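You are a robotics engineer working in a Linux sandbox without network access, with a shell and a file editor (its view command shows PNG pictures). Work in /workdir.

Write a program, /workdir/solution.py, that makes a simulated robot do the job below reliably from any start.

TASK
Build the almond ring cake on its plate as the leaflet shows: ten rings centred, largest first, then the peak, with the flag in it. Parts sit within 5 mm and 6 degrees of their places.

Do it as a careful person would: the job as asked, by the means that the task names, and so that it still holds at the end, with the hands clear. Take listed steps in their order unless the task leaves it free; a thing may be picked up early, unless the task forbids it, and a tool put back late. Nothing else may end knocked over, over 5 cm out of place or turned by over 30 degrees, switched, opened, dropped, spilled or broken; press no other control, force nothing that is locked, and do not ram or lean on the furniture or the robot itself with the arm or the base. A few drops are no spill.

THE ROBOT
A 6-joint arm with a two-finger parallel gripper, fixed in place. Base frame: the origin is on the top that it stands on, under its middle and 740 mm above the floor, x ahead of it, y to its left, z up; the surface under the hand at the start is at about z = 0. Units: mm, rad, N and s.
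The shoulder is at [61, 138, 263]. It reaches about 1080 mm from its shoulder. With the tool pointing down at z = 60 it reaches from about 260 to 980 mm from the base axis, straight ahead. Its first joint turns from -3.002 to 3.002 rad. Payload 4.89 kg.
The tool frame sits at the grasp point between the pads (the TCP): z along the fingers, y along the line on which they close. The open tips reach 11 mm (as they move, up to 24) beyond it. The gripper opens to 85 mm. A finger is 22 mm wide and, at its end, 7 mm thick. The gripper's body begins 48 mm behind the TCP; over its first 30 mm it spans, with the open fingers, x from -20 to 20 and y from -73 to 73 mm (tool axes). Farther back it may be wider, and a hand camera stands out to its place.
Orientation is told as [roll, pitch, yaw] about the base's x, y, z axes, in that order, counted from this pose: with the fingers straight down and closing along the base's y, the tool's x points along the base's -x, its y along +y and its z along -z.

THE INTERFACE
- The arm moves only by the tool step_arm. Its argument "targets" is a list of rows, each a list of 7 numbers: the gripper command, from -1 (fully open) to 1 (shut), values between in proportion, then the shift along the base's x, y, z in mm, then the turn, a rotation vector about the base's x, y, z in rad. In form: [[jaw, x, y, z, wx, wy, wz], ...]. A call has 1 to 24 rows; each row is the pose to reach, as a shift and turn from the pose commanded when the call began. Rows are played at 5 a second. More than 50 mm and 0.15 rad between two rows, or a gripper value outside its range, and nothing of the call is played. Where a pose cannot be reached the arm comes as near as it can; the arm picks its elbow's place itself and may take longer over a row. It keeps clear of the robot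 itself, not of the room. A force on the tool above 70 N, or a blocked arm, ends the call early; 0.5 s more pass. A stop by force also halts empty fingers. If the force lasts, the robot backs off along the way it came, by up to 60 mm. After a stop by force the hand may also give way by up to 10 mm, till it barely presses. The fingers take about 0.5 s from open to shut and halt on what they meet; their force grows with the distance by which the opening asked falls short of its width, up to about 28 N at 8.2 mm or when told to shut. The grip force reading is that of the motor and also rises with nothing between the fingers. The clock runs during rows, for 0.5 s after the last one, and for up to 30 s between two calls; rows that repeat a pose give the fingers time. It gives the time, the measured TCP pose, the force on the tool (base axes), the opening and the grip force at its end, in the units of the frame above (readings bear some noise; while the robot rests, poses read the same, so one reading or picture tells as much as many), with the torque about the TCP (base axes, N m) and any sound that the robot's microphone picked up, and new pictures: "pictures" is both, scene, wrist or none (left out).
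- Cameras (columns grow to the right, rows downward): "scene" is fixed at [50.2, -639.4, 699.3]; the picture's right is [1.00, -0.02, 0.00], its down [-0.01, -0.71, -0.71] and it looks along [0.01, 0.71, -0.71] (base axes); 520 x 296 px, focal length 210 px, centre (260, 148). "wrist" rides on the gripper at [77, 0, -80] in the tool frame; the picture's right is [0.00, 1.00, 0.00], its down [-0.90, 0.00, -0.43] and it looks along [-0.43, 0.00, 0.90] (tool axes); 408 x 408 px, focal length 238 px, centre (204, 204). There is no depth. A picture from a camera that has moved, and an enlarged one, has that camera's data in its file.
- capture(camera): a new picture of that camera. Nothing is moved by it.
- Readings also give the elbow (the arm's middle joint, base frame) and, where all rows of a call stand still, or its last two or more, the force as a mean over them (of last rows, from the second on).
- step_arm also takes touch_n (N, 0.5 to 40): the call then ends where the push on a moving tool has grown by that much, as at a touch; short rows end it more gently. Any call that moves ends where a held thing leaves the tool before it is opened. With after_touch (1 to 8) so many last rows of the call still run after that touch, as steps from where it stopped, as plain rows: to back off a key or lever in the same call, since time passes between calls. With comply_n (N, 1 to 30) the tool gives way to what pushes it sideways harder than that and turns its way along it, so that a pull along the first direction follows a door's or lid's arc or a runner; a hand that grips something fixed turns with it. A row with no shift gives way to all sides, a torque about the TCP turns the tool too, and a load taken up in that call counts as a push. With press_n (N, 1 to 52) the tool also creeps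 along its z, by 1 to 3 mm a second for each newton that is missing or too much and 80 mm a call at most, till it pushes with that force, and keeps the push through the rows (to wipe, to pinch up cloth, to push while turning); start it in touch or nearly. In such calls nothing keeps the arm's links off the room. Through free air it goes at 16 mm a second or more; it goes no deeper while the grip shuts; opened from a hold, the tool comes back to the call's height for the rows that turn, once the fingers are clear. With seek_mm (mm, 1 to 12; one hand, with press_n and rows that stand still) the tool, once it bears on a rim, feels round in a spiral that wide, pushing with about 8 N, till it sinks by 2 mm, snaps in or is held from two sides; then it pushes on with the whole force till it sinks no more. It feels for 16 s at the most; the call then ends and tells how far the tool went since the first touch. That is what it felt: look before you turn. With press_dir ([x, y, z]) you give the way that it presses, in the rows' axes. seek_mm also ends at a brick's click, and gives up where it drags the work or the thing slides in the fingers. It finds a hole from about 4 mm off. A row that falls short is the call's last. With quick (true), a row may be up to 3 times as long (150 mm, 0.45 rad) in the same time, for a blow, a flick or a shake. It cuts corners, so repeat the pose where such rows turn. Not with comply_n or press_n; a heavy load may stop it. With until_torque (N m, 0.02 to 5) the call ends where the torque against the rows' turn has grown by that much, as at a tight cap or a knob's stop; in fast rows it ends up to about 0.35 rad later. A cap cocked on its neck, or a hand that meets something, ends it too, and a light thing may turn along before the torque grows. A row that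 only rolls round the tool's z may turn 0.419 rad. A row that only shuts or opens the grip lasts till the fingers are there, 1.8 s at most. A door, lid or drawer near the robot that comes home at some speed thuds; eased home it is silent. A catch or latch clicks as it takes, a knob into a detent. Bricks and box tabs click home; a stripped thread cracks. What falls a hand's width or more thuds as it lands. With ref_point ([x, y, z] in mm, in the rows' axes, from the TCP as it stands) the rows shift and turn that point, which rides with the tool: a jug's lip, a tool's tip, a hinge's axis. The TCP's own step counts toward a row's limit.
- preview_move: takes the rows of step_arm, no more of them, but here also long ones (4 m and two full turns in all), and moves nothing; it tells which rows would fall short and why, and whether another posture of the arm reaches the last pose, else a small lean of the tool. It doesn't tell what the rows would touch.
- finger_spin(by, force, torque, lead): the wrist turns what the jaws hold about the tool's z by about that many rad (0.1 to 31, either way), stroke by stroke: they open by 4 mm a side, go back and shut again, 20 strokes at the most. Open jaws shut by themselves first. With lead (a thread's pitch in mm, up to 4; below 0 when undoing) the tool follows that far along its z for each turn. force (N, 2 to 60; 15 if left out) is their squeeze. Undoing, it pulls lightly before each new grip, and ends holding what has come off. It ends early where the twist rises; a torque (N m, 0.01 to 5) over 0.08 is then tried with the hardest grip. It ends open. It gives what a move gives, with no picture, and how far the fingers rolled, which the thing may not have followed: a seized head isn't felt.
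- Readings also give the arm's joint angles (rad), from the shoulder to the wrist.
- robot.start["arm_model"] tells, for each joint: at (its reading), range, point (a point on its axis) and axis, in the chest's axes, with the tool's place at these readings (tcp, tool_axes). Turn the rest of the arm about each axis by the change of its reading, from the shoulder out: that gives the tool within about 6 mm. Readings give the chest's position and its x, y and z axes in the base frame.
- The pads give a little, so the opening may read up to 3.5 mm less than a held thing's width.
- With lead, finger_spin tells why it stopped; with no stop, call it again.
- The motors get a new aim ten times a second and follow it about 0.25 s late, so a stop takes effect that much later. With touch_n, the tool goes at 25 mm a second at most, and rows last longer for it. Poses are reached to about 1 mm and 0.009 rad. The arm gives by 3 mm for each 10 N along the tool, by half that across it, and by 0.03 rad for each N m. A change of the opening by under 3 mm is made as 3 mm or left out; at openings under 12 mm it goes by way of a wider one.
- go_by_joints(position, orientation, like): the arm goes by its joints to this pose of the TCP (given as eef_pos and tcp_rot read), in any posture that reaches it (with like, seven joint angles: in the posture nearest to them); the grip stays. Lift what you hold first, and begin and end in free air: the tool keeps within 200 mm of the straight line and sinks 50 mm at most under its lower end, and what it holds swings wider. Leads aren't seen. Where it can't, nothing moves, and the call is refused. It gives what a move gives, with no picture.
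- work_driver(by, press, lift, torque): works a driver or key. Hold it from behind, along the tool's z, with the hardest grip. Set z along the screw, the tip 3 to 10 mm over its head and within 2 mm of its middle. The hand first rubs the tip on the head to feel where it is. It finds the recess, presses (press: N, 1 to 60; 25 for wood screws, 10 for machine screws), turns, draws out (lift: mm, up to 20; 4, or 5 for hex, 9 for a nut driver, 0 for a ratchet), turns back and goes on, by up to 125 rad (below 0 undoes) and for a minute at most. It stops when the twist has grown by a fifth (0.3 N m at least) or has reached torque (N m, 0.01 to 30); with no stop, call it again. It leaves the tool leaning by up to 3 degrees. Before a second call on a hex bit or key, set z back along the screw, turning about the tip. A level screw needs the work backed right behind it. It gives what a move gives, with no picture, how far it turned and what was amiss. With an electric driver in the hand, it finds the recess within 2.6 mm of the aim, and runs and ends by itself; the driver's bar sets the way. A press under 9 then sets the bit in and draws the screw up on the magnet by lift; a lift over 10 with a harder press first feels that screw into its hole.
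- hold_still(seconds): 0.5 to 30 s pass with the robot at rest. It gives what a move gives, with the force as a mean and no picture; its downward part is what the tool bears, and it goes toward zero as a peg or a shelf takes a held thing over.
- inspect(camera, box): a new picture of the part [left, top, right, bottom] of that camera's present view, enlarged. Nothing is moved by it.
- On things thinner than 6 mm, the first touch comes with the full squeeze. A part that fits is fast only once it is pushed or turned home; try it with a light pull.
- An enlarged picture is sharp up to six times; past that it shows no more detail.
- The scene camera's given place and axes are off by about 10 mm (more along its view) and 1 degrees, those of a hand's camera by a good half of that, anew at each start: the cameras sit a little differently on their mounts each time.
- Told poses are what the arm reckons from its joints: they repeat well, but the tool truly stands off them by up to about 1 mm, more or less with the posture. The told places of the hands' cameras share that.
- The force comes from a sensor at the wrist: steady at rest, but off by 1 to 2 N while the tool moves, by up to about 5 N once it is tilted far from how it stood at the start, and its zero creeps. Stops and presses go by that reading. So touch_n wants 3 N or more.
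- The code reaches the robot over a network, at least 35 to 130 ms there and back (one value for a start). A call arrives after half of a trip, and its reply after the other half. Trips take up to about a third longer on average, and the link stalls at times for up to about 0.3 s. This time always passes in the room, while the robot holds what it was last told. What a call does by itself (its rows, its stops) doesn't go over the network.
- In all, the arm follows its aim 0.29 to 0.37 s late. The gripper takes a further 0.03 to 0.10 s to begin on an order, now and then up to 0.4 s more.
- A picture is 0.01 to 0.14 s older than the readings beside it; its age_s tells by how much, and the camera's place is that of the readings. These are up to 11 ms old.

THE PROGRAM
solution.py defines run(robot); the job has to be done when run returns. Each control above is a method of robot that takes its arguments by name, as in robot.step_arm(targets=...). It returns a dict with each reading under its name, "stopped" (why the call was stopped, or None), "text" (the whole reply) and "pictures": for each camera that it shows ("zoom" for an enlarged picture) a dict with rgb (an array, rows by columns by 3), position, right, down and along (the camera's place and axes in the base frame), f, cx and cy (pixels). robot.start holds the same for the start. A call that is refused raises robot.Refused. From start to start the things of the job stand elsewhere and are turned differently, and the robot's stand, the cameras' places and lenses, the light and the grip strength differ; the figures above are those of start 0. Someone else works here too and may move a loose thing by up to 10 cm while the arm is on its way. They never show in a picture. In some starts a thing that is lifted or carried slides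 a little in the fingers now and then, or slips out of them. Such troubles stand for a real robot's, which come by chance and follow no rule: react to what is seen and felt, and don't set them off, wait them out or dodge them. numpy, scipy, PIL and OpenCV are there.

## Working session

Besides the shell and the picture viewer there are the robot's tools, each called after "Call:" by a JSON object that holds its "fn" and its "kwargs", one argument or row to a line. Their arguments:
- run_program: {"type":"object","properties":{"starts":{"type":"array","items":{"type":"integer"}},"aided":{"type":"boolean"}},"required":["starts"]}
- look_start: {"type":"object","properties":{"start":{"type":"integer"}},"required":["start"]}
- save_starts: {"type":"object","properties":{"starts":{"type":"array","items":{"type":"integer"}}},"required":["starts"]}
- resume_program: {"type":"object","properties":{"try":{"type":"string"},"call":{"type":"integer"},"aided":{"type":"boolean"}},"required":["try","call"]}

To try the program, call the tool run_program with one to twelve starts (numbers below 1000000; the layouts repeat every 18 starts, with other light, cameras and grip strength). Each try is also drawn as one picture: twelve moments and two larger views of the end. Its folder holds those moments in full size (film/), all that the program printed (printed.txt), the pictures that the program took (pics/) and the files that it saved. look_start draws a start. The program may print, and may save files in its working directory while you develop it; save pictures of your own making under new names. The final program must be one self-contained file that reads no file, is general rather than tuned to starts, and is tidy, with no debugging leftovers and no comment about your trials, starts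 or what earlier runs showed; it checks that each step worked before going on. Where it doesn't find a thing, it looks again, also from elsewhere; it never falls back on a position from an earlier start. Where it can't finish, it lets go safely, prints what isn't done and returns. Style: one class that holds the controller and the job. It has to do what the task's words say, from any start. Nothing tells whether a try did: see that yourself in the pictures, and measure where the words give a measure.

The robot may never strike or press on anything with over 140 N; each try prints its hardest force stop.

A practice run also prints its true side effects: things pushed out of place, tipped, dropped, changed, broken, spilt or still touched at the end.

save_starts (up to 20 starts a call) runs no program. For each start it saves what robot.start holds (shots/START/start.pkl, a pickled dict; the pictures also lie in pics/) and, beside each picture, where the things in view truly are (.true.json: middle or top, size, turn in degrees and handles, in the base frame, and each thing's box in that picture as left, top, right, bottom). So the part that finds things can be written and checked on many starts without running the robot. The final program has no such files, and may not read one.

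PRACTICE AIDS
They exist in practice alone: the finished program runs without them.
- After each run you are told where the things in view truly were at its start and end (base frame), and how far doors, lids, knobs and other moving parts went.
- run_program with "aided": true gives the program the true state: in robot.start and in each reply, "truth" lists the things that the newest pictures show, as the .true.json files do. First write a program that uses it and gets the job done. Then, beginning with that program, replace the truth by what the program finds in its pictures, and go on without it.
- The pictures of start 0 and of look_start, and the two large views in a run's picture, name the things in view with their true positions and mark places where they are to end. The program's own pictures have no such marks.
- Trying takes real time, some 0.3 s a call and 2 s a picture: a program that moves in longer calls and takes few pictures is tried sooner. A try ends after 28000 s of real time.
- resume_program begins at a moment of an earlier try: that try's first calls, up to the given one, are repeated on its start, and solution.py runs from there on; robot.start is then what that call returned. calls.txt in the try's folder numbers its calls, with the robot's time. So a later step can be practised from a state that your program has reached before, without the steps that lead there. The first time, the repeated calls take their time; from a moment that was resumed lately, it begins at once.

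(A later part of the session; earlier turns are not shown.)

View /workdir/dev/m.png

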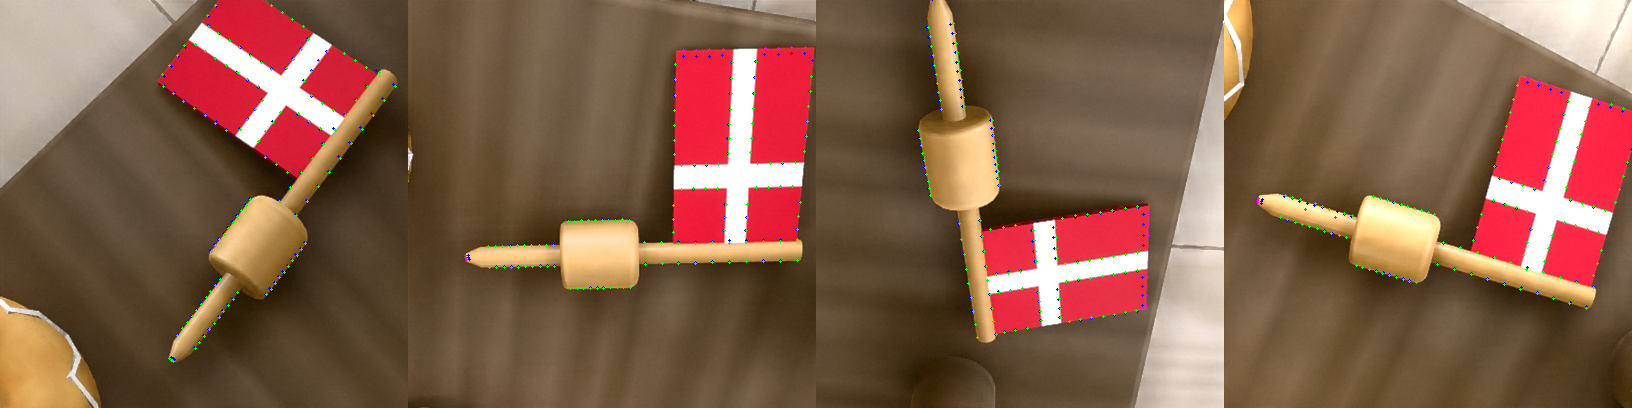

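```bash
cd /workdir && ls -la . src dev && cat src/a_head.py
```

```text
.:
total 40
drwxr-xr-x  8 agent agent 4096 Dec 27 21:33 .
drwxr-xr-x 22 root  root  4096 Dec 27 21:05 ..
drwxr-xr-x  2 agent agent 4096 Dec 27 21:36 dev
drwxr-xr-x  2 agent agent 4096 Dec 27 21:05 pics
drwxr-xr-x  7 agent agent 4096 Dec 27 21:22 runs
drwxr-xr-x 20 agent agent 4096 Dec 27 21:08 shots
-rw-r--r--  1 agent agent 4324 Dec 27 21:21 solution.py
drwxr-xr-x  2 agent agent 4096 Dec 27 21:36 src
drwxr-xr-x  3 agent agent 4096 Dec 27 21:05 start0

dev:
total 12412
drwxr-xr-x 2 agent agent    4096 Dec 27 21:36 .
drwxr-xr-x 8 agent agent    4096 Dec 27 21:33 ..
-rw-r--r-- 1 agent agent    2795 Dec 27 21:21 base.py
-rw-r--r-- 1 agent agent     208 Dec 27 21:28 c0.npy
-rw-r--r-- 1 agent agent    2606 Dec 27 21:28 cal1.py
-rw-r--r-- 1 agent agent    1722 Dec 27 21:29 carve.py
-rwxr-xr-x 1 agent agent      56 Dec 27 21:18 last.sh
-rw-r--r-- 1 agent agent     952 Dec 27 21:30 leaf.py
-rw-r--r-- 1 agent agent     635 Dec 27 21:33 leaf2.py
-rw-r--r-- 1 agent agent  785662 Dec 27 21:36 m.png
-rw-r--r-- 1 agent agent 1249849 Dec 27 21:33 m2.png
-rw-r--r-- 1 agent agent    3031 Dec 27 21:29 meas.py
-rw-r--r-- 1 agent agent     585 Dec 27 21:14 mont.py
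-rw-r--r-- 1 agent agent    1278 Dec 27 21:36 off.py
-rw-r--r-- 1 agent agent     911 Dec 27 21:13 ov.py
-rw-r--r-- 1 agent agent 2707473 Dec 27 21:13 sc0.png
-rw-r--r-- 1 agent agent 2684750 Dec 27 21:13 sc1.png
-rw-r--r-- 1 agent agent    1759 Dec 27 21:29 sup.py
-rw-r--r-- 1 agent agent    1647 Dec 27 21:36 t1.py
-rw-r--r-- 1 agent agent     831 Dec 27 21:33 t_mask.py
-rw-r--r-- 1 agent agent 2581929 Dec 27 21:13 wr0.png
-rw-r--r-- 1 agent agent 2619891 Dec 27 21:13 wr1.png

src:
total 52
drwxr-xr-x 2 agent agent  4096 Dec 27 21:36 .
drwxr-xr-x 8 agent agent  4096 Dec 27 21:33 ..
-rw-r--r-- 1 agent agent 12249 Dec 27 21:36 a_head.py
-rw-r--r-- 1 agent agent 10592 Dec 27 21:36 b_arm.py
-rw-r--r-- 1 agent agent 16619 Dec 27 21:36 c_eye.py
"""Builds the almond ring cake: ten rings on the plate, largest first, then the peak and the flag.

All parts are found with the hand camera by fitting their outlines to the pictures. The camera's
mount is calibrated on the plate's blue line. Poses are 4 x 4 matrices; units are mm, rad and N.
"""
import itertools
from types import SimpleNamespace as Record

import cv2
import numpy as np
from scipy import ndimage
from scipy.spatial.transform import Rotation

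UP = np.array([0.0, 0.0, 1.0])
TOOL_DOWN = np.diag([-1.0, 1.0, -1.0, 1.0])
FULLY_OPEN = 85.0
CAMERA_AT = np.array([77.0, 0.0, -80.0])
CLEAR_SIGHT = np.array([-0.18, 0.0, 0.984])     # middle of the view that the fingers leave free
BAKED, RED, BLUE = range(3)                     # colour channels

# Round parts have their origin in the middle of their underside; profiles are (radius, height).
BOARD_TOP = 8.0
PLATE_RADIUS, PLATE_TOP, PLATE_LINE = 95.0, 30.0, (85.6, 89.2)
RING_RADII = range(70, 20, -5)
RING_WALL, RING_HEIGHT = 17.0, 16.0
RING_PROFILE = np.array([(-17, 0), (-17.2, 8.5), (-15.2, 13.4), (-11, 16), (-6, 16), (-2.2, 13.5),
                         (0, 9), (-0.2, 0)])
PEAK_PROFILE = np.array([(18.9, 0), (19, 10), (17.4, 15.3), (14.8, 19.8), (9.2, 23.8), (4, 25)])
PEAK_BORE = 2.6

# The flag has its origin in its bead, z up the pole and x along the cloth.
BEAD_RADIUS, BEAD_HALF, POLE_RADIUS, PIN_END, POLE_END = 6.5, 7.0, 2.0, -26.0, 40.0
CLOTH_X, CLOTH_Z = (2.0, 12.0, 16.3, 34.4), (14.5, 24.3, 28.6, 38.5)
HOLDER_RADIUS, HOLDER_TOP = 10.0, 28.0

# The leaflet has its origin in the middle of its foot edge, x to the reader's right, y behind it.
LEAFLET_HALF, LEAFLET_LENGTH, LEAFLET_DEPTH = 210.0, 307.0, 197.0
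LEAFLET_SLOPE = np.array([0.0, np.sin(np.pi / 6), np.cos(np.pi / 6)])
LEAFLET_DRAWINGS = {25: (-160, -80), 45: (0, 80, 160), 58: (-160, -80), 115: range(-160, 161, 80),
                    145: range(-160, 161, 80), 232: (-80, 0, 80, 160)}   # way up the sheet: xs
LEAFLET_GUTTER = 40.0                           # from a drawing's middle to blank paper


def unit(v):
    return v / (np.linalg.norm(v, axis=-1, keepdims=True) + 1e-12)


def wrap(angle):
    return (angle + np.pi) % (2 * np.pi) - np.pi


def pose(position=(0, 0, 0), turn=(0, 0, 0)):
    """The pose at a position, turned by a rotation vector."""
    result = np.eye(4)
    result[:3, :3] = cv2.Rodrigues(np.array(turn, float))[0]
    result[:3, 3] = position
    return result


def spin(yaw=0.0, pitch=0.0, roll=0.0):
    return pose(turn=(0, 0, yaw)) @ pose(turn=(0, pitch, 0)) @ pose(turn=(roll, 0, 0))


def carry_over(frame, points):
    """Points of a frame, told in the frame's parent."""
    return np.asarray(points, float) @ frame[:3, :3].T + frame[:3, 3]


def local(frame, points):
    return (np.asarray(points, float) - frame[:3, 3]) @ frame[:3, :3]


def tilt_of(frame):
    return np.arccos(np.clip(frame[2, 2], -1, 1))


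def righted(frame):
    """The frame after the least turn about its origin that sets its z upright."""
    result = pose(turn=unit(np.cross(frame[:3, 2], UP)) * tilt_of(frame)) @ frame
    result[:3, 3] = frame[:3, 3]
    return result


def spokes(count):
    angles = np.linspace(0, 2 * np.pi, count, endpoint=False)
    return np.stack([np.cos(angles), np.sin(angles), np.zeros(count)], 1)


def grid(xs, ys, zs):
    return np.array(list(itertools.product(xs, ys, zs)), float)


def balls(centres, radius):
    return np.column_stack([centres, np.full(len(centres), radius)])


def tip_reach(opening):
    """How far the finger tips reach beyond the TCP; they swing forward as they close."""
    return np.sqrt(57.0 ** 2 - (opening / 2 - 6) ** 2) - 32.8


def make_part(kind, radius=0.0):
    """A part with its profile and the balls (x, y, z, radius) that fill it."""
    profile = None
    if kind == "ring":
        profile = RING_PROFILE + (radius, 0)
        body = balls(spokes(int(radius * 0.7)) * (radius - 8.5) + 8 * UP, 8.5)
    elif kind == "peak":
        profile = PEAK_PROFILE
        body = np.vstack([balls(spokes(10) * 11 + 8 * UP, 8), balls([15 * UP], 10)])
    elif kind == "flag":
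        body = np.vstack([balls(grid([0], [0], np.linspace(-24, 38, 16)), 2), balls([0 * UP], 6.5),
                          balls(grid(np.linspace(4, 33, 8), [0], np.linspace(15.5, 37.5, 6)), 1)])
    else:
        profile, body = np.array([(radius, -PLATE_TOP), (radius, 0)]), None
    name = f"{2 * radius} mm ring" if kind == "ring" else kind
    return Record(kind=kind, name=name, radius=radius, profile=profile, body=body, pose=None)


def round_outline(part, eye):
    """The silhouette of a ring or the peak: points and outward normals, in the part's frame."""
    radial = spokes(96 if part.radius > 40 else 72)
    slope = np.arctan2(part.profile[:, 0] - (radial @ eye)[:, None], eye[2] - part.profile[:, 1])
    sides = [(slope.argmax(1), 1)] + [(slope.argmin(1), -1)] * (part.kind == "ring")
    points, normals = [], []
    for corner, sign in sides:
        angle = slope[np.arange(len(radial)), corner][:, None]
        points.append(radial * part.profile[corner, :1] + UP * part.profile[corner, 1:])
        normals.append(sign * (radial * np.cos(angle) + UP * np.sin(angle)))
    points, normals = np.vstack(points), np.vstack(normals)
    sight = unit(points - eye)
    depths = np.linspace(-45, 45, 46)[:, None]
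    probes = (points + 0.7 * normals)[:, None] + sight[:, None] * depths
    hidden = (round_distance(part, probes, exact=True) < 0).any(1)
    points, normals = points[~hidden], normals[~hidden]
    if part.kind == "peak" and unit(eye)[2] > 0.96:
        points = np.vstack([points, spokes(32) * PEAK_BORE + 23.5 * UP])
        normals = np.vstack([normals, -spokes(32)])
    return points, normals, np.full(len(points), BAKED)


def round_distance(part, points, exact=False):
    """Distance of points from a round part, below zero inside; without exact, corners are square."""
    radius, height = np.hypot(points[..., 0], points[..., 1]), points[..., 2]
    outer, inner = part.radius, part.radius - RING_WALL if part.kind == "ring" else -part.radius
    if exact and part.kind == "ring":
        outer = np.interp(height, part.profile[:3:-1, 1], part.profile[:3:-1, 0])
        inner = np.interp(height, part.profile[:4, 1], part.profile[:4, 0])
    elif exact:
        outer = np.interp(height, part.profile[:, 1], part.profile[:, 0])
    across = np.maximum(radius - outer, inner - radius)
    along = np.maximum(height - part.profile[:, 1].max(), part.profile[:, 1].min() - height)
    outside = np.hypot(np.maximum(across, 0), np.maximum(along, 0))
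    return outside + np.minimum(np.maximum(across, along), 0)


def edge_normals(points, tangents, outward, eye):
    normals = unit(np.cross(tangents, points - eye))
    return normals * np.sign((normals * outward).sum(-1, keepdims=True))


def plate_outline(eye):
    """Both borders of the plate's broad blue line."""
    radial = np.vstack([spokes(90)] * 2)
    points = radial * np.repeat(PLATE_LINE, 90)[:, None]
    outward = radial * np.repeat([-1, 1], 90)[:, None]
    return points, edge_normals(points, np.cross(UP, radial), outward, eye), np.full(180, BLUE)


def flag_outline(eye):
    """The sides and ends of pin, bead and pole, and the borders of the cloth's red fields."""
    side = unit(np.cross(UP, eye))
    pieces = []
    for radius, low, high in ((POLE_RADIUS, PIN_END + 4, -BEAD_HALF - 2),
                              (BEAD_RADIUS, 1 - BEAD_HALF, BEAD_HALF - 1),
                              (POLE_RADIUS, BEAD_HALF + 2, POLE_END - 1)):
        for sign in (-1, 1):
            points = np.outer(np.linspace(low, high, 10), UP) + sign * radius * side
            pieces.append((points, UP, sign * side, BAKED))
    pieces.append((PIN_END * UP + np.outer([-0.4, 0, 0.4], side), side, -UP, BAKED))
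    across = np.array([1.0, 0.0, 0.0])
    for (x0, x1), (z0, z1) in itertools.product(np.reshape(CLOTH_X, (2, 2)), np.reshape(CLOTH_Z, (2, 2))):
        xs, zs = np.arange(x0 + 2, x1 - 1, 2.5), np.linspace(z0 + 1.5, z1 - 1.5, 4)
        pieces += [(grid(xs, [0], [z0]), across, -UP, RED), (grid(xs, [0], [z1]), across, UP, RED),
                   (grid([x1], [0], zs), UP, across, RED)]
        if x0 > POLE_RADIUS:
            pieces.append((grid([x0], [0], zs), UP, -across, RED))
    points = np.vstack([piece[0] for piece in pieces])
    normals = np.vstack([edge_normals(*piece[:3], eye) for piece in pieces])
    channels = np.concatenate([np.full(len(piece[0]), piece[3]) for piece in pieces])
    probes = points[:, None] + unit(points - eye)[:, None] * np.linspace(-30, 30, 41)[:, None]
    hidden = ((np.hypot(probes[..., 0], probes[..., 1]) < BEAD_RADIUS - 0.5)
              & (abs(probes[..., 2]) < BEAD_HALF + 0.5)).any(1)
    if abs(unit(eye - 26 * UP)[1]) < 0.2:
        hidden |= channels == RED
    return points[~hidden], normals[~hidden], channels[~hidden]


def outline(part, eye):
    if part.kind == "plate":
        return plate_outline(eye)
    return flag_outline(eye) if part.kind == "flag" else round_outline(part, eye)


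def sample(image, pixels):
    """An image's values at pixel places of any shape; zero outside it."""
    flat = np.clip(pixels.reshape(-1, pixels.shape[-2], 2), -9, 9999).astype(np.float32)
    values = cv2.remap(image, flat, None, cv2.INTER_LINEAR)
    return values.reshape(pixels.shape[:-1] + image.shape[2:])


def hand_boxes(opening):
    """Point sets in the tool frame whose hulls cover the fingers and their links."""
    gap, tip = opening / 2, tip_reach(opening)
    finger = [grid((-12, 12), (gap - 0.8, gap + 8), (tip + 0.5, tip - 40)),
              np.vstack([grid((-10, 10), (gap, gap + 13), [tip - 8]),
                         grid((-15, 15), (gap - 2, gap + 18), (tip - 36, tip - 60))]),
              np.vstack([grid((-19, 19), (gap - 2, gap + 34), [tip - 45]),
                         grid((-19, 19), (min(gap - 2, 22), 73), [-60])])]
    return finger + [box * (1, -1, 1) for box in finger] + [grid((-23, 23), (-35, 35), (-48, -62))]


def finger_balls(opening):
    gap, tip = opening / 2, tip_reach(opening)
    finger = np.vstack([balls(grid((-8, 0, 8), [gap + 3.5], tip - np.array([3.5, 10, 17])), 3.5),
                        balls(grid((-5, 5), [gap + 6], (tip - 25, tip - 35)), 6),
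                        balls(grid([0], [gap + 13], [tip - 50]), 15)])
    return np.vstack([finger, finger * (1, -1, 1, 1)])


def hand_balls(opening):
    """Balls in the tool frame that cover fingers, gripper and camera."""
    return np.vstack([finger_balls(opening), balls(grid([0], (-50, -17, 17, 50), [-62]), 25),
                      balls(grid([0], [0], (-100, -130, -160, -195)), 43),
                      balls([CAMERA_AT + (4, 0, -9)], 27), balls([(50, 0, -105)], 18)])


def part_distance(part, points):
    """Distance of points (base frame) from a part."""
    points = local(part.pose, points)
    if part.kind != "flag":
        return round_distance(part, points)
    x, y, z = np.moveaxis(points, -1, 0)

    def beyond(value, low, high):
        return np.maximum(np.maximum(low - value, value - high), 0)

    radius = np.hypot(x, y)
    pole = np.hypot(radius, beyond(z, PIN_END + 2, POLE_END - 2)) - POLE_RADIUS
    bead = np.hypot(np.maximum(radius - 4, 0), beyond(z, 2.5 - BEAD_HALF, BEAD_HALF - 2.5)) - 2.5
    cloth = np.sqrt(beyond(x, 0, CLOTH_X[-1]) ** 2 + y ** 2 + beyond(z, CLOTH_Z[0], CLOTH_Z[-1]) ** 2)
    return np.minimum(np.minimum(pole, bead), cloth - 0.5)


def leaflet_distance(leaflet, points):
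    """Distance of points from the wedge that the leaflet and its stand fill."""
    points = local(leaflet, points)
    section = points[..., 1:]
    corners = np.array([(0, 0), LEAFLET_LENGTH * LEAFLET_SLOPE[1:], (LEAFLET_DEPTH, 0)])
    nearest, inside = np.inf, True
    for first, second in zip(corners[:-1], corners[1:]):
        side, offset = second - first, section - first
        share = np.clip(offset @ side / (side @ side), 0, 1)
        nearest = np.minimum(nearest, np.linalg.norm(offset - share[..., None] * side, axis=-1))
        inside = inside & (side[0] * offset[..., 1] < side[1] * offset[..., 0])
    return np.hypot(np.where(inside, 0, nearest), np.maximum(abs(points[..., 0]) - LEAFLET_HALF, 0))
```

```bash
cd /workdir && cat src/b_arm.py
```

```text
class CakeBuilder:
    """Drives the arm and the hand camera through the job. A step that fails raises RuntimeError."""

    def __init__(self, robot):
        self.robot = robot
        self.reading = robot.start
        self.arm = self.measure_arm(robot.start)
        self.opening = FULLY_OPEN               # as asked
        self.mount = np.eye(4)                  # the camera's true pose in its told one
        self.leaflet = None
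        self.plate = make_part("plate", PLATE_RADIUS)
        self.parts = [make_part("ring", radius) for radius in RING_RADII]
        self.parts += [make_part("peak", 19), make_part("flag")]
        self.peak, self.flag = self.parts[-2:]
        self.level = 0                          # so many parts are in their places
        self.held = None
        self.hold = None                        # the held part's pose in the tool frame
        self.grasp = None
        self.snags = np.zeros((0, 4))           # balls on other things in the fingers' way
        self.first_places = []

    # ------------------------------------------------------------------ the arm and the room

    @staticmethod
    def measure_arm(start):
        model = start["arm_model"]
        point, axis = np.array(model["point"], float), np.array(model["axis"], float)

        def link(first, second):
            return np.linalg.norm(np.cross(point[second] - point[first], axis[1]))

        return Record(base=point[0] + start["chest position"], upper=link(1, 3), fore=link(3, 4),
                      upper_offset=(point[1] - point[0]) @ axis[1],
                      fore_offset=(point[3] - point[0]) @ axis[1],
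                      offset=(point[5] - point[0]) @ axis[1],
                      wrist=abs((point[6] - point[5]) @ axis[5]),
                      hand=(np.array(model["tcp"]) - point[5]) @ axis[6],
                      limits=np.delete(np.array(model["range"], float), 2, axis=0))

    @property
    def hand(self):
        return pose(self.reading["eef_pos"]) @ spin(*self.reading["tcp_rot"][::-1]) @ TOOL_DOWN

    def posture(self, hands):
        """For an array of tool poses: wrist angles, whether the arm gets there, balls on its links."""
        arm = self.arm
        centre = hands[:, :3, 3] - arm.hand * hands[:, :3, 2] - arm.base
        spread = np.maximum(np.hypot(centre[:, 0], centre[:, 1]), arm.offset + 1)
        swing = np.arctan2(centre[:, 1], centre[:, 0]) - np.arcsin(arm.offset / spread)
        ahead = np.stack([np.cos(swing), np.sin(swing), 0 * swing], 1)
        left = np.cross(UP, ahead)
        turn = np.stack([ahead, left, 0 * ahead + UP], 1) @ hands[:, :3, :3] @ TOOL_DOWN[:3, :3]
        pitch = np.arctan2(turn[:, 0, 2], turn[:, 2, 2])
        roll = np.arcsin(np.clip(-turn[:, 1, 2], -1, 1))
        twist = np.arctan2(turn[:, 1, 0], turn[:, 1, 1])
        out = np.sqrt(spread ** 2 - arm.offset ** 2) - arm.wrist * np.cos(pitch)
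        high = centre[:, 2] + arm.wrist * np.sin(pitch)
        stretch = (out ** 2 + high ** 2 - arm.upper ** 2 - arm.fore ** 2) / (2 * arm.upper * arm.fore)
        bend = np.arccos(np.clip(stretch, -1, 1))
        lean = np.arctan2(out, high) - np.arctan2(arm.fore * np.sin(bend), arm.upper + arm.fore * np.cos(bend))
        joints = np.stack([swing, lean, bend, lean + bend - pitch, np.pi / 2 - roll, -twist], 1)
        able = ((joints > arm.limits[:, 0] + 0.12) & (joints < arm.limits[:, 1] - 0.12)).all(1)
        able &= (bend > 0.25) & (abs(roll) < 1.15) & (out > 90)
        elbow = arm.upper * (ahead * np.sin(lean)[:, None] + UP * np.cos(lean)[:, None])
        wrist = ahead * out[:, None] + UP * high[:, None]
        links = [(left * arm.upper_offset, elbow + left * arm.upper_offset, 52, 16),
                 (elbow + left * 25, elbow + left * (arm.upper_offset + 10), 58, 5),
                 (elbow + left * arm.fore_offset, wrist + left * arm.fore_offset, 42, 16),
                 (wrist - left * 15, wrist + left * arm.offset, 43, 7),
                 (wrist + left * arm.offset + 0.1 * (wrist + left * arm.offset - centre), centre, 43, 5)]
        centres = np.concatenate([np.linspace(a, b, count, axis=1) for a, b, _, count in links], 1)
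        radii = np.concatenate([np.full(count, radius) for _, _, radius, count in links])
        return Record(angles=np.stack([swing, pitch, roll, twist], 1), able=able,
                      centres=centres + arm.base, radii=radii)

    def things(self, but=None):
        return [part for part in [self.plate] + self.parts
                if part.pose is not None and part is not self.held and part is not but]

    def distance_from_things(self, points, but=None):
        nearest = np.full(points.shape[:-1], np.inf)
        for part in self.things(but):
            nearest = np.minimum(nearest, part_distance(part, points))
        for snag in self.snags:
            nearest = np.minimum(nearest, np.linalg.norm(points - snag[:3], axis=-1) - snag[3])
        return nearest

    def clearance(self, hands, opening=None, at_work=False):
        """For tool poses: the room round arm, hand and load; far below zero if out of reach.

        At work the fingers and the load are meant to be near things and count for the leaflet only.
        """
        hands = np.asarray(hands)
        opening = self.opening if opening is None else opening
        shape, close = hand_balls(opening), len(finger_balls(opening))
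        if self.held is not None:
            load = np.column_stack([carry_over(self.hold, self.held.body[:, :3]), self.held.body[:, 3]])
            shape, close = np.vstack([load, shape]), close + len(load)
        arm = self.posture(hands)
        centres = shape[:, :3] @ hands[:, :3, :3].transpose(0, 2, 1) + hands[:, None, :3, 3]
        centres, radii = np.concatenate([centres, arm.centres], 1), np.append(shape[:, 3], arm.radii)
        first = close if at_work else 0
        room = np.minimum(self.distance_from_things(centres[:, first:]), centres[:, first:, 2] - BOARD_TOP)
        room = (room - radii[first:]).min(1)
        if self.leaflet is not None:
            room = np.minimum(room, (leaflet_distance(self.leaflet, centres) - radii).min(1))
        return np.where(arm.able, room, -1000.0)

    # ------------------------------------------------------------------ moving

    def play(self, hands, touch=None):
        """Moves through tool poses; tells whether a touch ended the move."""
        hands = list(hands)
        extra = {} if touch is None else {"touch_n": touch}
        for first in range(0, len(hands), 24):
            now, jaw = self.hand, 1 - 2 * self.opening / FULLY_OPEN
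            rows = [[jaw, *(hand[:3, 3] - now[:3, 3]),
                     *Rotation.from_matrix(hand[:3, :3] @ now[:3, :3].T).as_rotvec()]
                    for hand in hands[first:first + 24]]
            self.reading = self.robot.step_arm(targets=np.array(rows).tolist(), **extra)
            if self.held is not None and not self.holding():
                self.lose()
            if self.reading["stopped"] and touch is None:
                raise RuntimeError(f"a move ended early ({self.reading['stopped']})")
            if self.reading["stopped"]:
                return True
        return False

    def line(self, start, goal, step):
        """Tool poses along a straight line, with the wrist's joints turning evenly."""
        first, last = self.posture(np.array([start, goal])).angles
        shift = goal[:3, 3] - start[:3, 3]
        count = int(np.ceil(max(np.linalg.norm(shift) / step, abs(last - first).sum() / 0.125, 1)))
        shares = np.arange(1, count + 1) / count
        hands = []
        for share in shares:
            swing, pitch, roll, twist = first + share * (last - first)
            hands.append(pose(start[:3, 3] + share * shift) @ spin(swing, pitch, roll) @ spin(twist) @ TOOL_DOWN)
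        return hands

    def move(self, goal, step=20.0, touch=None):
        return self.play(self.line(self.hand, goal, step) + [goal], touch)

    def rise(self, by, step=10.0):
        """Goes straight up, by as much of the way as the arm's reach allows."""
        heights = np.linspace(0, by, int(np.ceil(by / step)) + 1)[1:]
        hands = np.array([pose(height * UP) @ self.hand for height in heights])
        hands = list(hands[np.logical_and.accumulate(self.posture(hands).able | (heights <= 30))])
        self.play(hands + hands[-1:])

    def route(self, start, goal):
        """A clear way: up, across and down. A load is carried low, a free hand goes the short way."""
        ends = self.clearance([start, goal])
        low, end = start[2, 3], goal[2, 3]
        lifts = np.array([0, 20, 45, 80, 125, 180, 250, 330])
        loaded = self.held is not None
        step, margin = (28, 10) if loaded else (42, 20)

        def cost(heights):
            first, second = heights
            if loaded:
                return first + second + 2 * abs(first - second)
            across = np.linalg.norm(goal[:2, 3] - start[:2, 3])
            return first - low + abs(second - end) + np.hypot(across, first - second)

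        seconds = np.unique(np.append(low + lifts, end + lifts))
        for first, second in sorted(itertools.product(low + lifts, seconds), key=cost):
            corners = [start, pose((first - low) * UP) @ start, pose((second - end) * UP) @ goal, goal]
            way = []
            for a, b in zip(corners[:-1], corners[1:]):
                if not np.allclose(a, b):
                    way += self.line(a, b, 12)
            if not way or self.clearance(way).min() > min(margin, ends.min() - 2):
                return [hand for a, b in zip(corners[:-1], corners[1:]) if not np.allclose(a, b)
                        for hand in self.line(a, b, step) + [b]] + [goal]
        return None

    def travel(self, goal):
        way = self.route(self.hand, goal)
        if way is None:
            raise RuntimeError("there is no clear way for the arm")
        self.play(way)

    def set_opening(self, opening):
        self.opening = float(np.clip(opening, 0, FULLY_OPEN))
        row = [1 - 2 * self.opening / FULLY_OPEN] + [0.0] * 6
        self.reading = self.robot.step_arm(targets=[row] * 2)

    def holding(self):
        return self.reading["opening"] > self.opening + 2.0

    def lose(self):
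        """Notes that the held part is gone, about under where it was."""
        part, self.held = self.held, None
        position = (self.hand @ self.hold)[:3, 3]
        part.pose = pose((position[0], position[1], BOARD_TOP))
        raise RuntimeError(f"the {part.name} slipped out of the fingers")
```

```bash
cd /workdir && cat src/c_eye.py
```

```text
    # ------------------------------------------------------------------ pictures

    def snap(self):
        return self.make_view(self.robot.capture(camera="wrist")["pictures"]["wrist"])

    def make_view(self, picture):
        axes = np.stack([picture["right"], picture["down"], picture["along"]], 1)
        told = pose(picture["position"], Rotation.from_matrix(axes).as_rotvec())
        red, green, blue = np.moveaxis(picture["rgb"].astype(np.float32), 2, 0)
        colours = np.dstack([np.minimum(red - blue, 2.5 * (green - blue)),
                             red - 2 * green + blue, blue - red])
        return Record(told=told, focal=picture["f"], colours=colours, red=red,
                      centre=np.array([picture["cx"], picture["cy"]]) - 0.5,
                      hand=self.hand, opening=self.reading["opening"])

    def camera(self, view):
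        return view.told @ self.mount

    def project(self, view, points):
        seen = local(self.camera(view), points)
        return seen[..., :2] / np.maximum(seen[..., 2:], 1.0) * view.focal + view.centre

    def unproject(self, view, pixel, height):
        camera = self.camera(view)
        ray = camera[:3, :3] @ np.append((np.asarray(pixel) - view.centre) / view.focal, 1)
        return camera[:3, 3] + ray * (height - camera[2, 3]) / min(ray[2], -0.05)

    def mask(self, view, hulls):
        """A picture that is zero within the hulls of point sets, and one elsewhere."""
        free = np.ones(view.red.shape, np.float32)
        for points in hulls:
            pixels = np.clip(self.project(view, points), -9999, 9999).astype(np.int32)
            cv2.fillConvexPoly(free, cv2.convexHull(pixels), 0)
        return free

    def free_of_hand(self, view):
        return self.mask(view, [carry_over(view.hand, box) for box in hand_boxes(view.opening)])

    def table_colours(self, view):
        """The view's colours without the hand and the leaflet's drawings."""
        free = self.free_of_hand(view)
        if self.leaflet is not None:
            sheet = grid((-LEAFLET_HALF, LEAFLET_HALF), [0], [0])
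            sheet = carry_over(self.leaflet, np.vstack([sheet, sheet + LEAFLET_LENGTH * LEAFLET_SLOPE]))
            if local(self.camera(view), sheet)[:, 2].min() > 10:
                free *= self.mask(view, [sheet])
        return view.colours * free[..., None]

    def plan_view(self, view, image, corner, size, cell, height):
        """The image as it would lie on a level plane, in cells counted from a corner."""
        xs, ys = np.meshgrid(np.arange(size) * cell + corner[0], np.arange(size) * cell + corner[1])
        return sample(image, self.project(view, np.dstack([xs, ys, np.full(xs.shape, height)])))

    def viewpoint(self, target, distance, yaw=0.0, lean=0.0):
        """A clear tool pose that has the target in plain sight, as near as can be to yaw and lean."""
        heading = np.arctan2(*(target - self.arm.base)[1::-1])
        choices = sorted(itertools.product((0, 0.4, -0.4, 0.9, -0.9, 1.5, -1.5), (0, 0.15, 0.3, 0.45, 0.6),
                                           (0, 50, 120)), key=lambda c: abs(c[0]) + 3 * c[1] + c[2] / 40)
        hands = []
        for turn, outward, farther in choices:
            hand = spin(heading, -outward) @ spin(yaw + turn, lean) @ TOOL_DOWN
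            hand[:3, 3] = target - hand[:3, :3] @ (CAMERA_AT + (distance + farther) * CLEAR_SIGHT)
            hands.append(hand)
        clear = np.flatnonzero(self.clearance(hands) > 22)
        if not len(clear):
            raise RuntimeError("there is no place to look from")
        return hands[clear[0]]

    def look(self, target, distance, yaw=0.0, lean=0.0):
        self.travel(self.viewpoint(np.asarray(target, float), distance, yaw, lean))
        return self.snap()

    # ------------------------------------------------------------------ fitting outlines

    def edges(self, view, part, frame, reach):
        """Seeks the part's outline in a view, up to reach on either side of where frame puts it."""
        eye = self.camera(view)[:3, 3]
        model, normals, channels = outline(part, local(frame, eye))
        points, normals = carry_over(frame, model), normals @ frame[:3, :3].T
        pixel = max(local(self.camera(view), frame[:3, 3])[2], 40) / view.focal
        half = int(np.ceil(max(reach / pixel, 1.5) * 2))
        offsets = np.arange(-half - 6, half + 7) * pixel / 2
        pixels = self.project(view, points[:, None] + normals[:, None] * offsets[:, None])
        free = sample(self.free_of_hand(view), pixels) > 0.99
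        rows = np.arange(len(points))
        values = sample(view.colours, pixels)[rows, :, channels]
        if part.kind in ("ring", "peak"):
            values = ndimage.grey_closing(values, (1, int(3.0 / pixel) | 1))      # fills in the icing
        drop = -ndimage.gaussian_filter1d(values, 1.5, axis=1, order=1) * 5
        inside = np.roll(ndimage.maximum_filter1d(values, 5, axis=1), 3, axis=1)
        usable = ndimage.minimum_filter1d(free, 9, axis=1)
        seen = usable[:, half + 6]
        least = np.where(channels == BLUE, 12, 40)[:, None]
        crest = (drop >= np.roll(drop, 1, axis=1)) & (drop >= np.roll(drop, -1, axis=1))
        strength = np.where(usable & crest & (inside > least) & (drop > 0.35 * least), drop, 0)
        strength *= 1 - 0.5 * (offsets / offsets[-7]) ** 2
        best = strength[:, 6:-6].argmax(1) + 6
        before, at, after = (drop[rows, best + shift] for shift in (-1, 0, 1))
        fine = np.clip((before - after) / (2 * np.minimum(before - 2 * at + after, -1e-6)), -0.5, 0.5)
        found = seen & (strength[rows, best] > 0)
        places = points + normals * (offsets[best] + fine * pixel / 2)[:, None]
        return Record(model=model[found], normals=normals[found], places=places[found], pixel=pixel,
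                      seen=seen.sum(), total=len(points), view=view)

    @staticmethod
    def misses(edges, frame):
        return ((edges.places - carry_over(frame, edges.model)) * edges.normals).sum(1)

    def agreement(self, part, view, frame):
        """How many outline points a view could show, and how many of them it does show."""
        edges = self.edges(view, part, frame, 2.0)
        close = abs(self.misses(edges, frame)) < 0.45 + 0.6 * edges.pixel
        return edges.seen, close.sum()

    def fit(self, part, views, start, reach=8.0, height_doubt=10.0, tilt_doubt=0.1):
        """The pose near start that fits the views best, and the share of outline that bears it out."""
        frame = start
        doubt = np.array([30, 30, height_doubt, tilt_doubt, tilt_doubt, 0.5])
        for span in (reach, reach * 0.6, max(reach * 0.3, 2.0), 2.0):
            found = [self.edges(view, part, frame, span) for view in views]
            for _ in range(3):
                moved = np.append(frame[:3, 3] - start[:3, 3],
                                  cv2.Rodrigues(frame[:3, :3] @ start[:3, :3].T)[0])
                matrix, vector = np.diag(doubt ** -2), -moved / doubt ** 2
                for edges in found:
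                    misses = self.misses(edges, frame)
                    slopes = np.hstack([edges.normals, np.cross(edges.model @ frame[:3, :3].T, edges.normals)])
                    scale = 0.2 * span + 0.3 * edges.pixel
                    weights = 0.1 / scale ** 2 / (1 + (misses / scale) ** 2)
                    matrix += slopes.T @ (slopes * weights[:, None])
                    vector += slopes.T @ (misses * weights)
                step = np.linalg.solve(matrix, vector)
                position = frame[:3, 3] + step[:3]
                frame = pose(turn=step[3:]) @ frame
                frame[:3, 3] = position
        counts = np.array([self.agreement(part, view, frame) for view in views])
        shares = counts[:, 1] / np.maximum(counts[:, 0], 50)
        return frame, shares

    # ------------------------------------------------------------------ finding things

    def round_guesses(self, part, view, height):
        """Places on a level where the view shows something like this round part."""
        cell, eye = 2.0, self.camera(view)[:3, 3]
        size = int(2.3 * (eye[2] - height) / cell)
        corner = self.unproject(view, view.centre * (1, 0.7), height)[:2] - size * cell / 2
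        plate = part.kind == "plate"
        image = self.table_colours(view)[..., BLUE if plate else BAKED]
        plan = self.plan_view(view, image, corner, size, cell, height + (0 if plate else 9))
        inner, outer = PLATE_LINE if plate else (part.radius - RING_WALL, part.radius)
        inner = -20 if part.kind == "peak" else inner
        steps = np.arange(-(outer // cell) - 6, outer // cell + 7) * cell
        radius = np.hypot(*np.meshgrid(steps, steps))
        on = (radius >= inner) & (radius <= outer)
        off = (radius >= inner - 9) & (radius <= outer + 9) & ((radius < inner - 2) | (radius > outer + 2))
        response = cv2.filter2D(plan, -1, on / on.sum() - off / off.sum())
        guesses = []
        for _ in range(3):
            row, column = np.unravel_index(response.argmax(), response.shape)
            if response[row, column] < (4 if plate else 18):
                break
            guesses.append(pose((corner[0] + column * cell, corner[1] + row * cell, height)))
            cv2.circle(response, (int(column), int(row)), 8, 0, -1)
        return guesses

    def flag_guesses(self, views, heights):
        """Poses, lying or standing, that put the flag's colours on a red patch of the first view."""
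        red = cv2.GaussianBlur(self.table_colours(views[0])[..., RED], (0, 0), 1.0)
        patches = cv2.morphologyEx((red > 55).astype(np.uint8), cv2.MORPH_CLOSE, np.ones((9, 9), np.uint8))
        _, _, stats, middles = cv2.connectedComponentsWithStats(patches)
        largest = np.argsort(-stats[1:, cv2.CC_STAT_AREA])[:3] + 1
        turns = np.array([spin(yaw, 0, tip) @ spin(roll) for yaw in np.radians(range(0, 360, 8))
                          for tip, roll in [(0, 0)] + list(itertools.product((-np.pi / 2, np.pi / 2), (-0.4, 0, 0.4)))])
        marks = ((RED, 1, grid((7, 21, 29), [0], (19, 34))),
                 (RED, -1, np.vstack([grid([14], [0], (19, 26.5, 34)), grid((7, 25), [0], (10, 26.5, 43))])),
                 (BAKED, 1, grid([0], [0], (-20, -13, -3, 3))),
                 (BAKED, -0.5, grid((-8, 8), [0], (-20, -14))))
        images = [cv2.GaussianBlur(view.colours, (0, 0), 1.0) for view in views]
        scored = []
        for middle, height in itertools.product(middles[largest], heights):
            frames = turns.copy()
            frames[:, :3, 3] = self.unproject(views[0], middle, height) - turns[:, :3, :3] @ (19, 0, 26.5)
            score = np.where(frames[:, 2, 3] > 0, 0.0, -np.inf)
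            for (channel, sign, points), (view, image) in itertools.product(marks, zip(views, images)):
                places = points @ frames[:, :3, :3].transpose(0, 2, 1) + frames[:, None, :3, 3]
                score += sign * np.clip(sample(image, self.project(view, places))[..., channel], 0, 150).mean(1)
            scored += [(score[index], frames[index]) for index in np.argsort(-score)[:2]]
        return [frame for _, frame in sorted(scored, key=lambda pair: -pair[0])[:5]]

    def spot(self, part, views, levels=(BOARD_TOP,)):
        """The best pose for a part that stands on one of the levels, and its shares of the views."""
        if part.kind == "flag":
            guesses = self.flag_guesses(views, [level + up for level in levels for up in (-4, 4, 14, 28, 53)])
        else:
            guesses = [guess for level in levels for guess in self.round_guesses(part, views[0], level)]
        doubts = (10.0, 0.3) if len(views) > 1 or part.kind == "flag" else (2.0, 0.02)
        fits = [self.fit(part, views, guess, 4.0 if part.kind == "flag" else 8.0, *doubts) for guess in guesses]
        fits = [fit for fit in fits if fit[0][2, 3] > -5]
        return max(fits, key=lambda fit: fit[1].mean(), default=(None, np.zeros(len(views))))

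    def find_leaflet(self, views):
        """Finds the leaflet by its rows of brown drawings between blank gutters."""
        cell, size, pad = 7.0, 290, 45
        corner = np.array([-450.0, -1015.0])
        images = [cv2.GaussianBlur(np.clip(view.colours[..., BAKED], 0, 70), (0, 0), 1.5) for view in views]
        plans = {way: [self.plan_view(view, image, corner, size, cell, way * LEAFLET_SLOPE[2])
                       for view, image in zip(views, images)] for way in LEAFLET_DRAWINGS}
        masks = {way: [self.plan_view(view, self.free_of_hand(view), corner, size, cell, way * LEAFLET_SLOPE[2])
                       for view in views] for way in LEAFLET_DRAWINGS}

        def shifted(plan, shift):
            column, row = np.round(shift[:2] / cell).astype(int) + pad
            return plan[..., row:row + size - 2 * pad, column:column + size - 2 * pad]

        inks = {way: np.array(plans[way]) * masks[way] for way in plans}
        blanks = {way: np.where(np.array(masks[way]) > 0.99, plans[way], 70).astype(np.float32) for way in plans}
        best, leaflet = 0.0, None
        for yaw in np.radians(np.arange(0, 360, 2.5)):
            turn, score = spin(yaw)[:3, :3], 0.0
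            gutter = turn[:, 0] * LEAFLET_GUTTER
            for way, xs in LEAFLET_DRAWINGS.items():
                for x in xs:
                    place = turn @ (way * LEAFLET_SLOPE + (x, 0, 0))
                    blank = np.maximum(shifted(blanks[way], place - gutter), shifted(blanks[way], place + gutter))
                    score = score + np.maximum((shifted(inks[way], place) - blank).max(0), 0)
            if score.max() > best:
                row, column = np.unravel_index(score.argmax(), score.shape)
                best, leaflet = score.max(), pose((*(corner + (np.array([column, row]) + pad) * cell), 0)) @ spin(yaw)
        return leaflet, best / sum(len(xs) for xs in LEAFLET_DRAWINGS.values())

    def find_holder(self, views):
        """Notes the flag's wooden holder, known by its black hole, if it stands near the flag."""
        cell, size = 0.5, 320
        corner = self.flag.pose[:2, 3] - size * cell / 2
        darkness = np.inf
        for view in views:
            plan = self.plan_view(view, view.red * self.free_of_hand(view), corner, size, cell, HOLDER_TOP)
            around = cv2.morphologyEx(plan, cv2.MORPH_CLOSE, cv2.getStructuringElement(cv2.MORPH_ELLIPSE, (17, 17)))
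            darkness = np.minimum(darkness, cv2.GaussianBlur((around - plan) / (around + 10), (0, 0), 2))
        xs, ys = np.meshgrid(np.arange(size) * cell + corner[0], np.arange(size) * cell + corner[1])
        places = np.dstack([xs, ys, np.full(xs.shape, HOLDER_TOP - 10)])
        for part in self.things():
            darkness[part_distance(part, places) < 6] = 0
        row, column = np.unravel_index(darkness.argmax(), darkness.shape)
        if darkness[row, column] > 0.3:
            holder = places[row, column] + np.outer((-4, 3), UP)
            self.snags = np.vstack([self.snags, balls(holder, HOLDER_RADIUS + 0.5)])

    def calibrate(self, views):
        """Finds the camera's mount, and the plate, from views of the plate; tells how well they agree."""
        self.mount = np.eye(4)
        starts = [self.spot(self.plate, [view], [PLATE_TOP])[0] for view in views]
        if any(start is None for start in starts):
            return 0.0
        doubt = np.array([100, 100, 1.5, 6, 6, 6, 0.015, 0.015, 0.015])
        state = np.zeros(9)
        origin = np.append(starts[0][:2, 3], PLATE_TOP)
        for scale in (3.0, 0.5, 0.3):
            matrix, vector = np.diag(doubt ** -2), -state / doubt ** 2
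            frame = pose(origin + state[:3])
            for view, start in zip(views, starts):
                edges = self.edges(view, self.plate, start if scale > 1 else frame, 2.5)
                camera, misses = self.camera(view), self.misses(edges, frame)
                normals = edges.normals @ camera[:3, :3]
                slopes = np.hstack([edges.normals, -normals, -np.cross(local(camera, edges.places), normals)])
                weights = 0.3 / (1 + (misses / scale) ** 2) / min(scale, 0.5) ** 2
                matrix += slopes.T @ (slopes * weights[:, None])
                vector += slopes.T @ (misses * weights)
            state += np.linalg.solve(matrix, vector)
            self.mount = pose(state[3:6], state[6:])
        self.plate.pose = pose(origin + state[:3])
        counts = np.array([self.agreement(self.plate, view, self.plate.pose) for view in views])
        return (counts[:, 1] / np.maximum(counts[:, 0], 50)).min()
```

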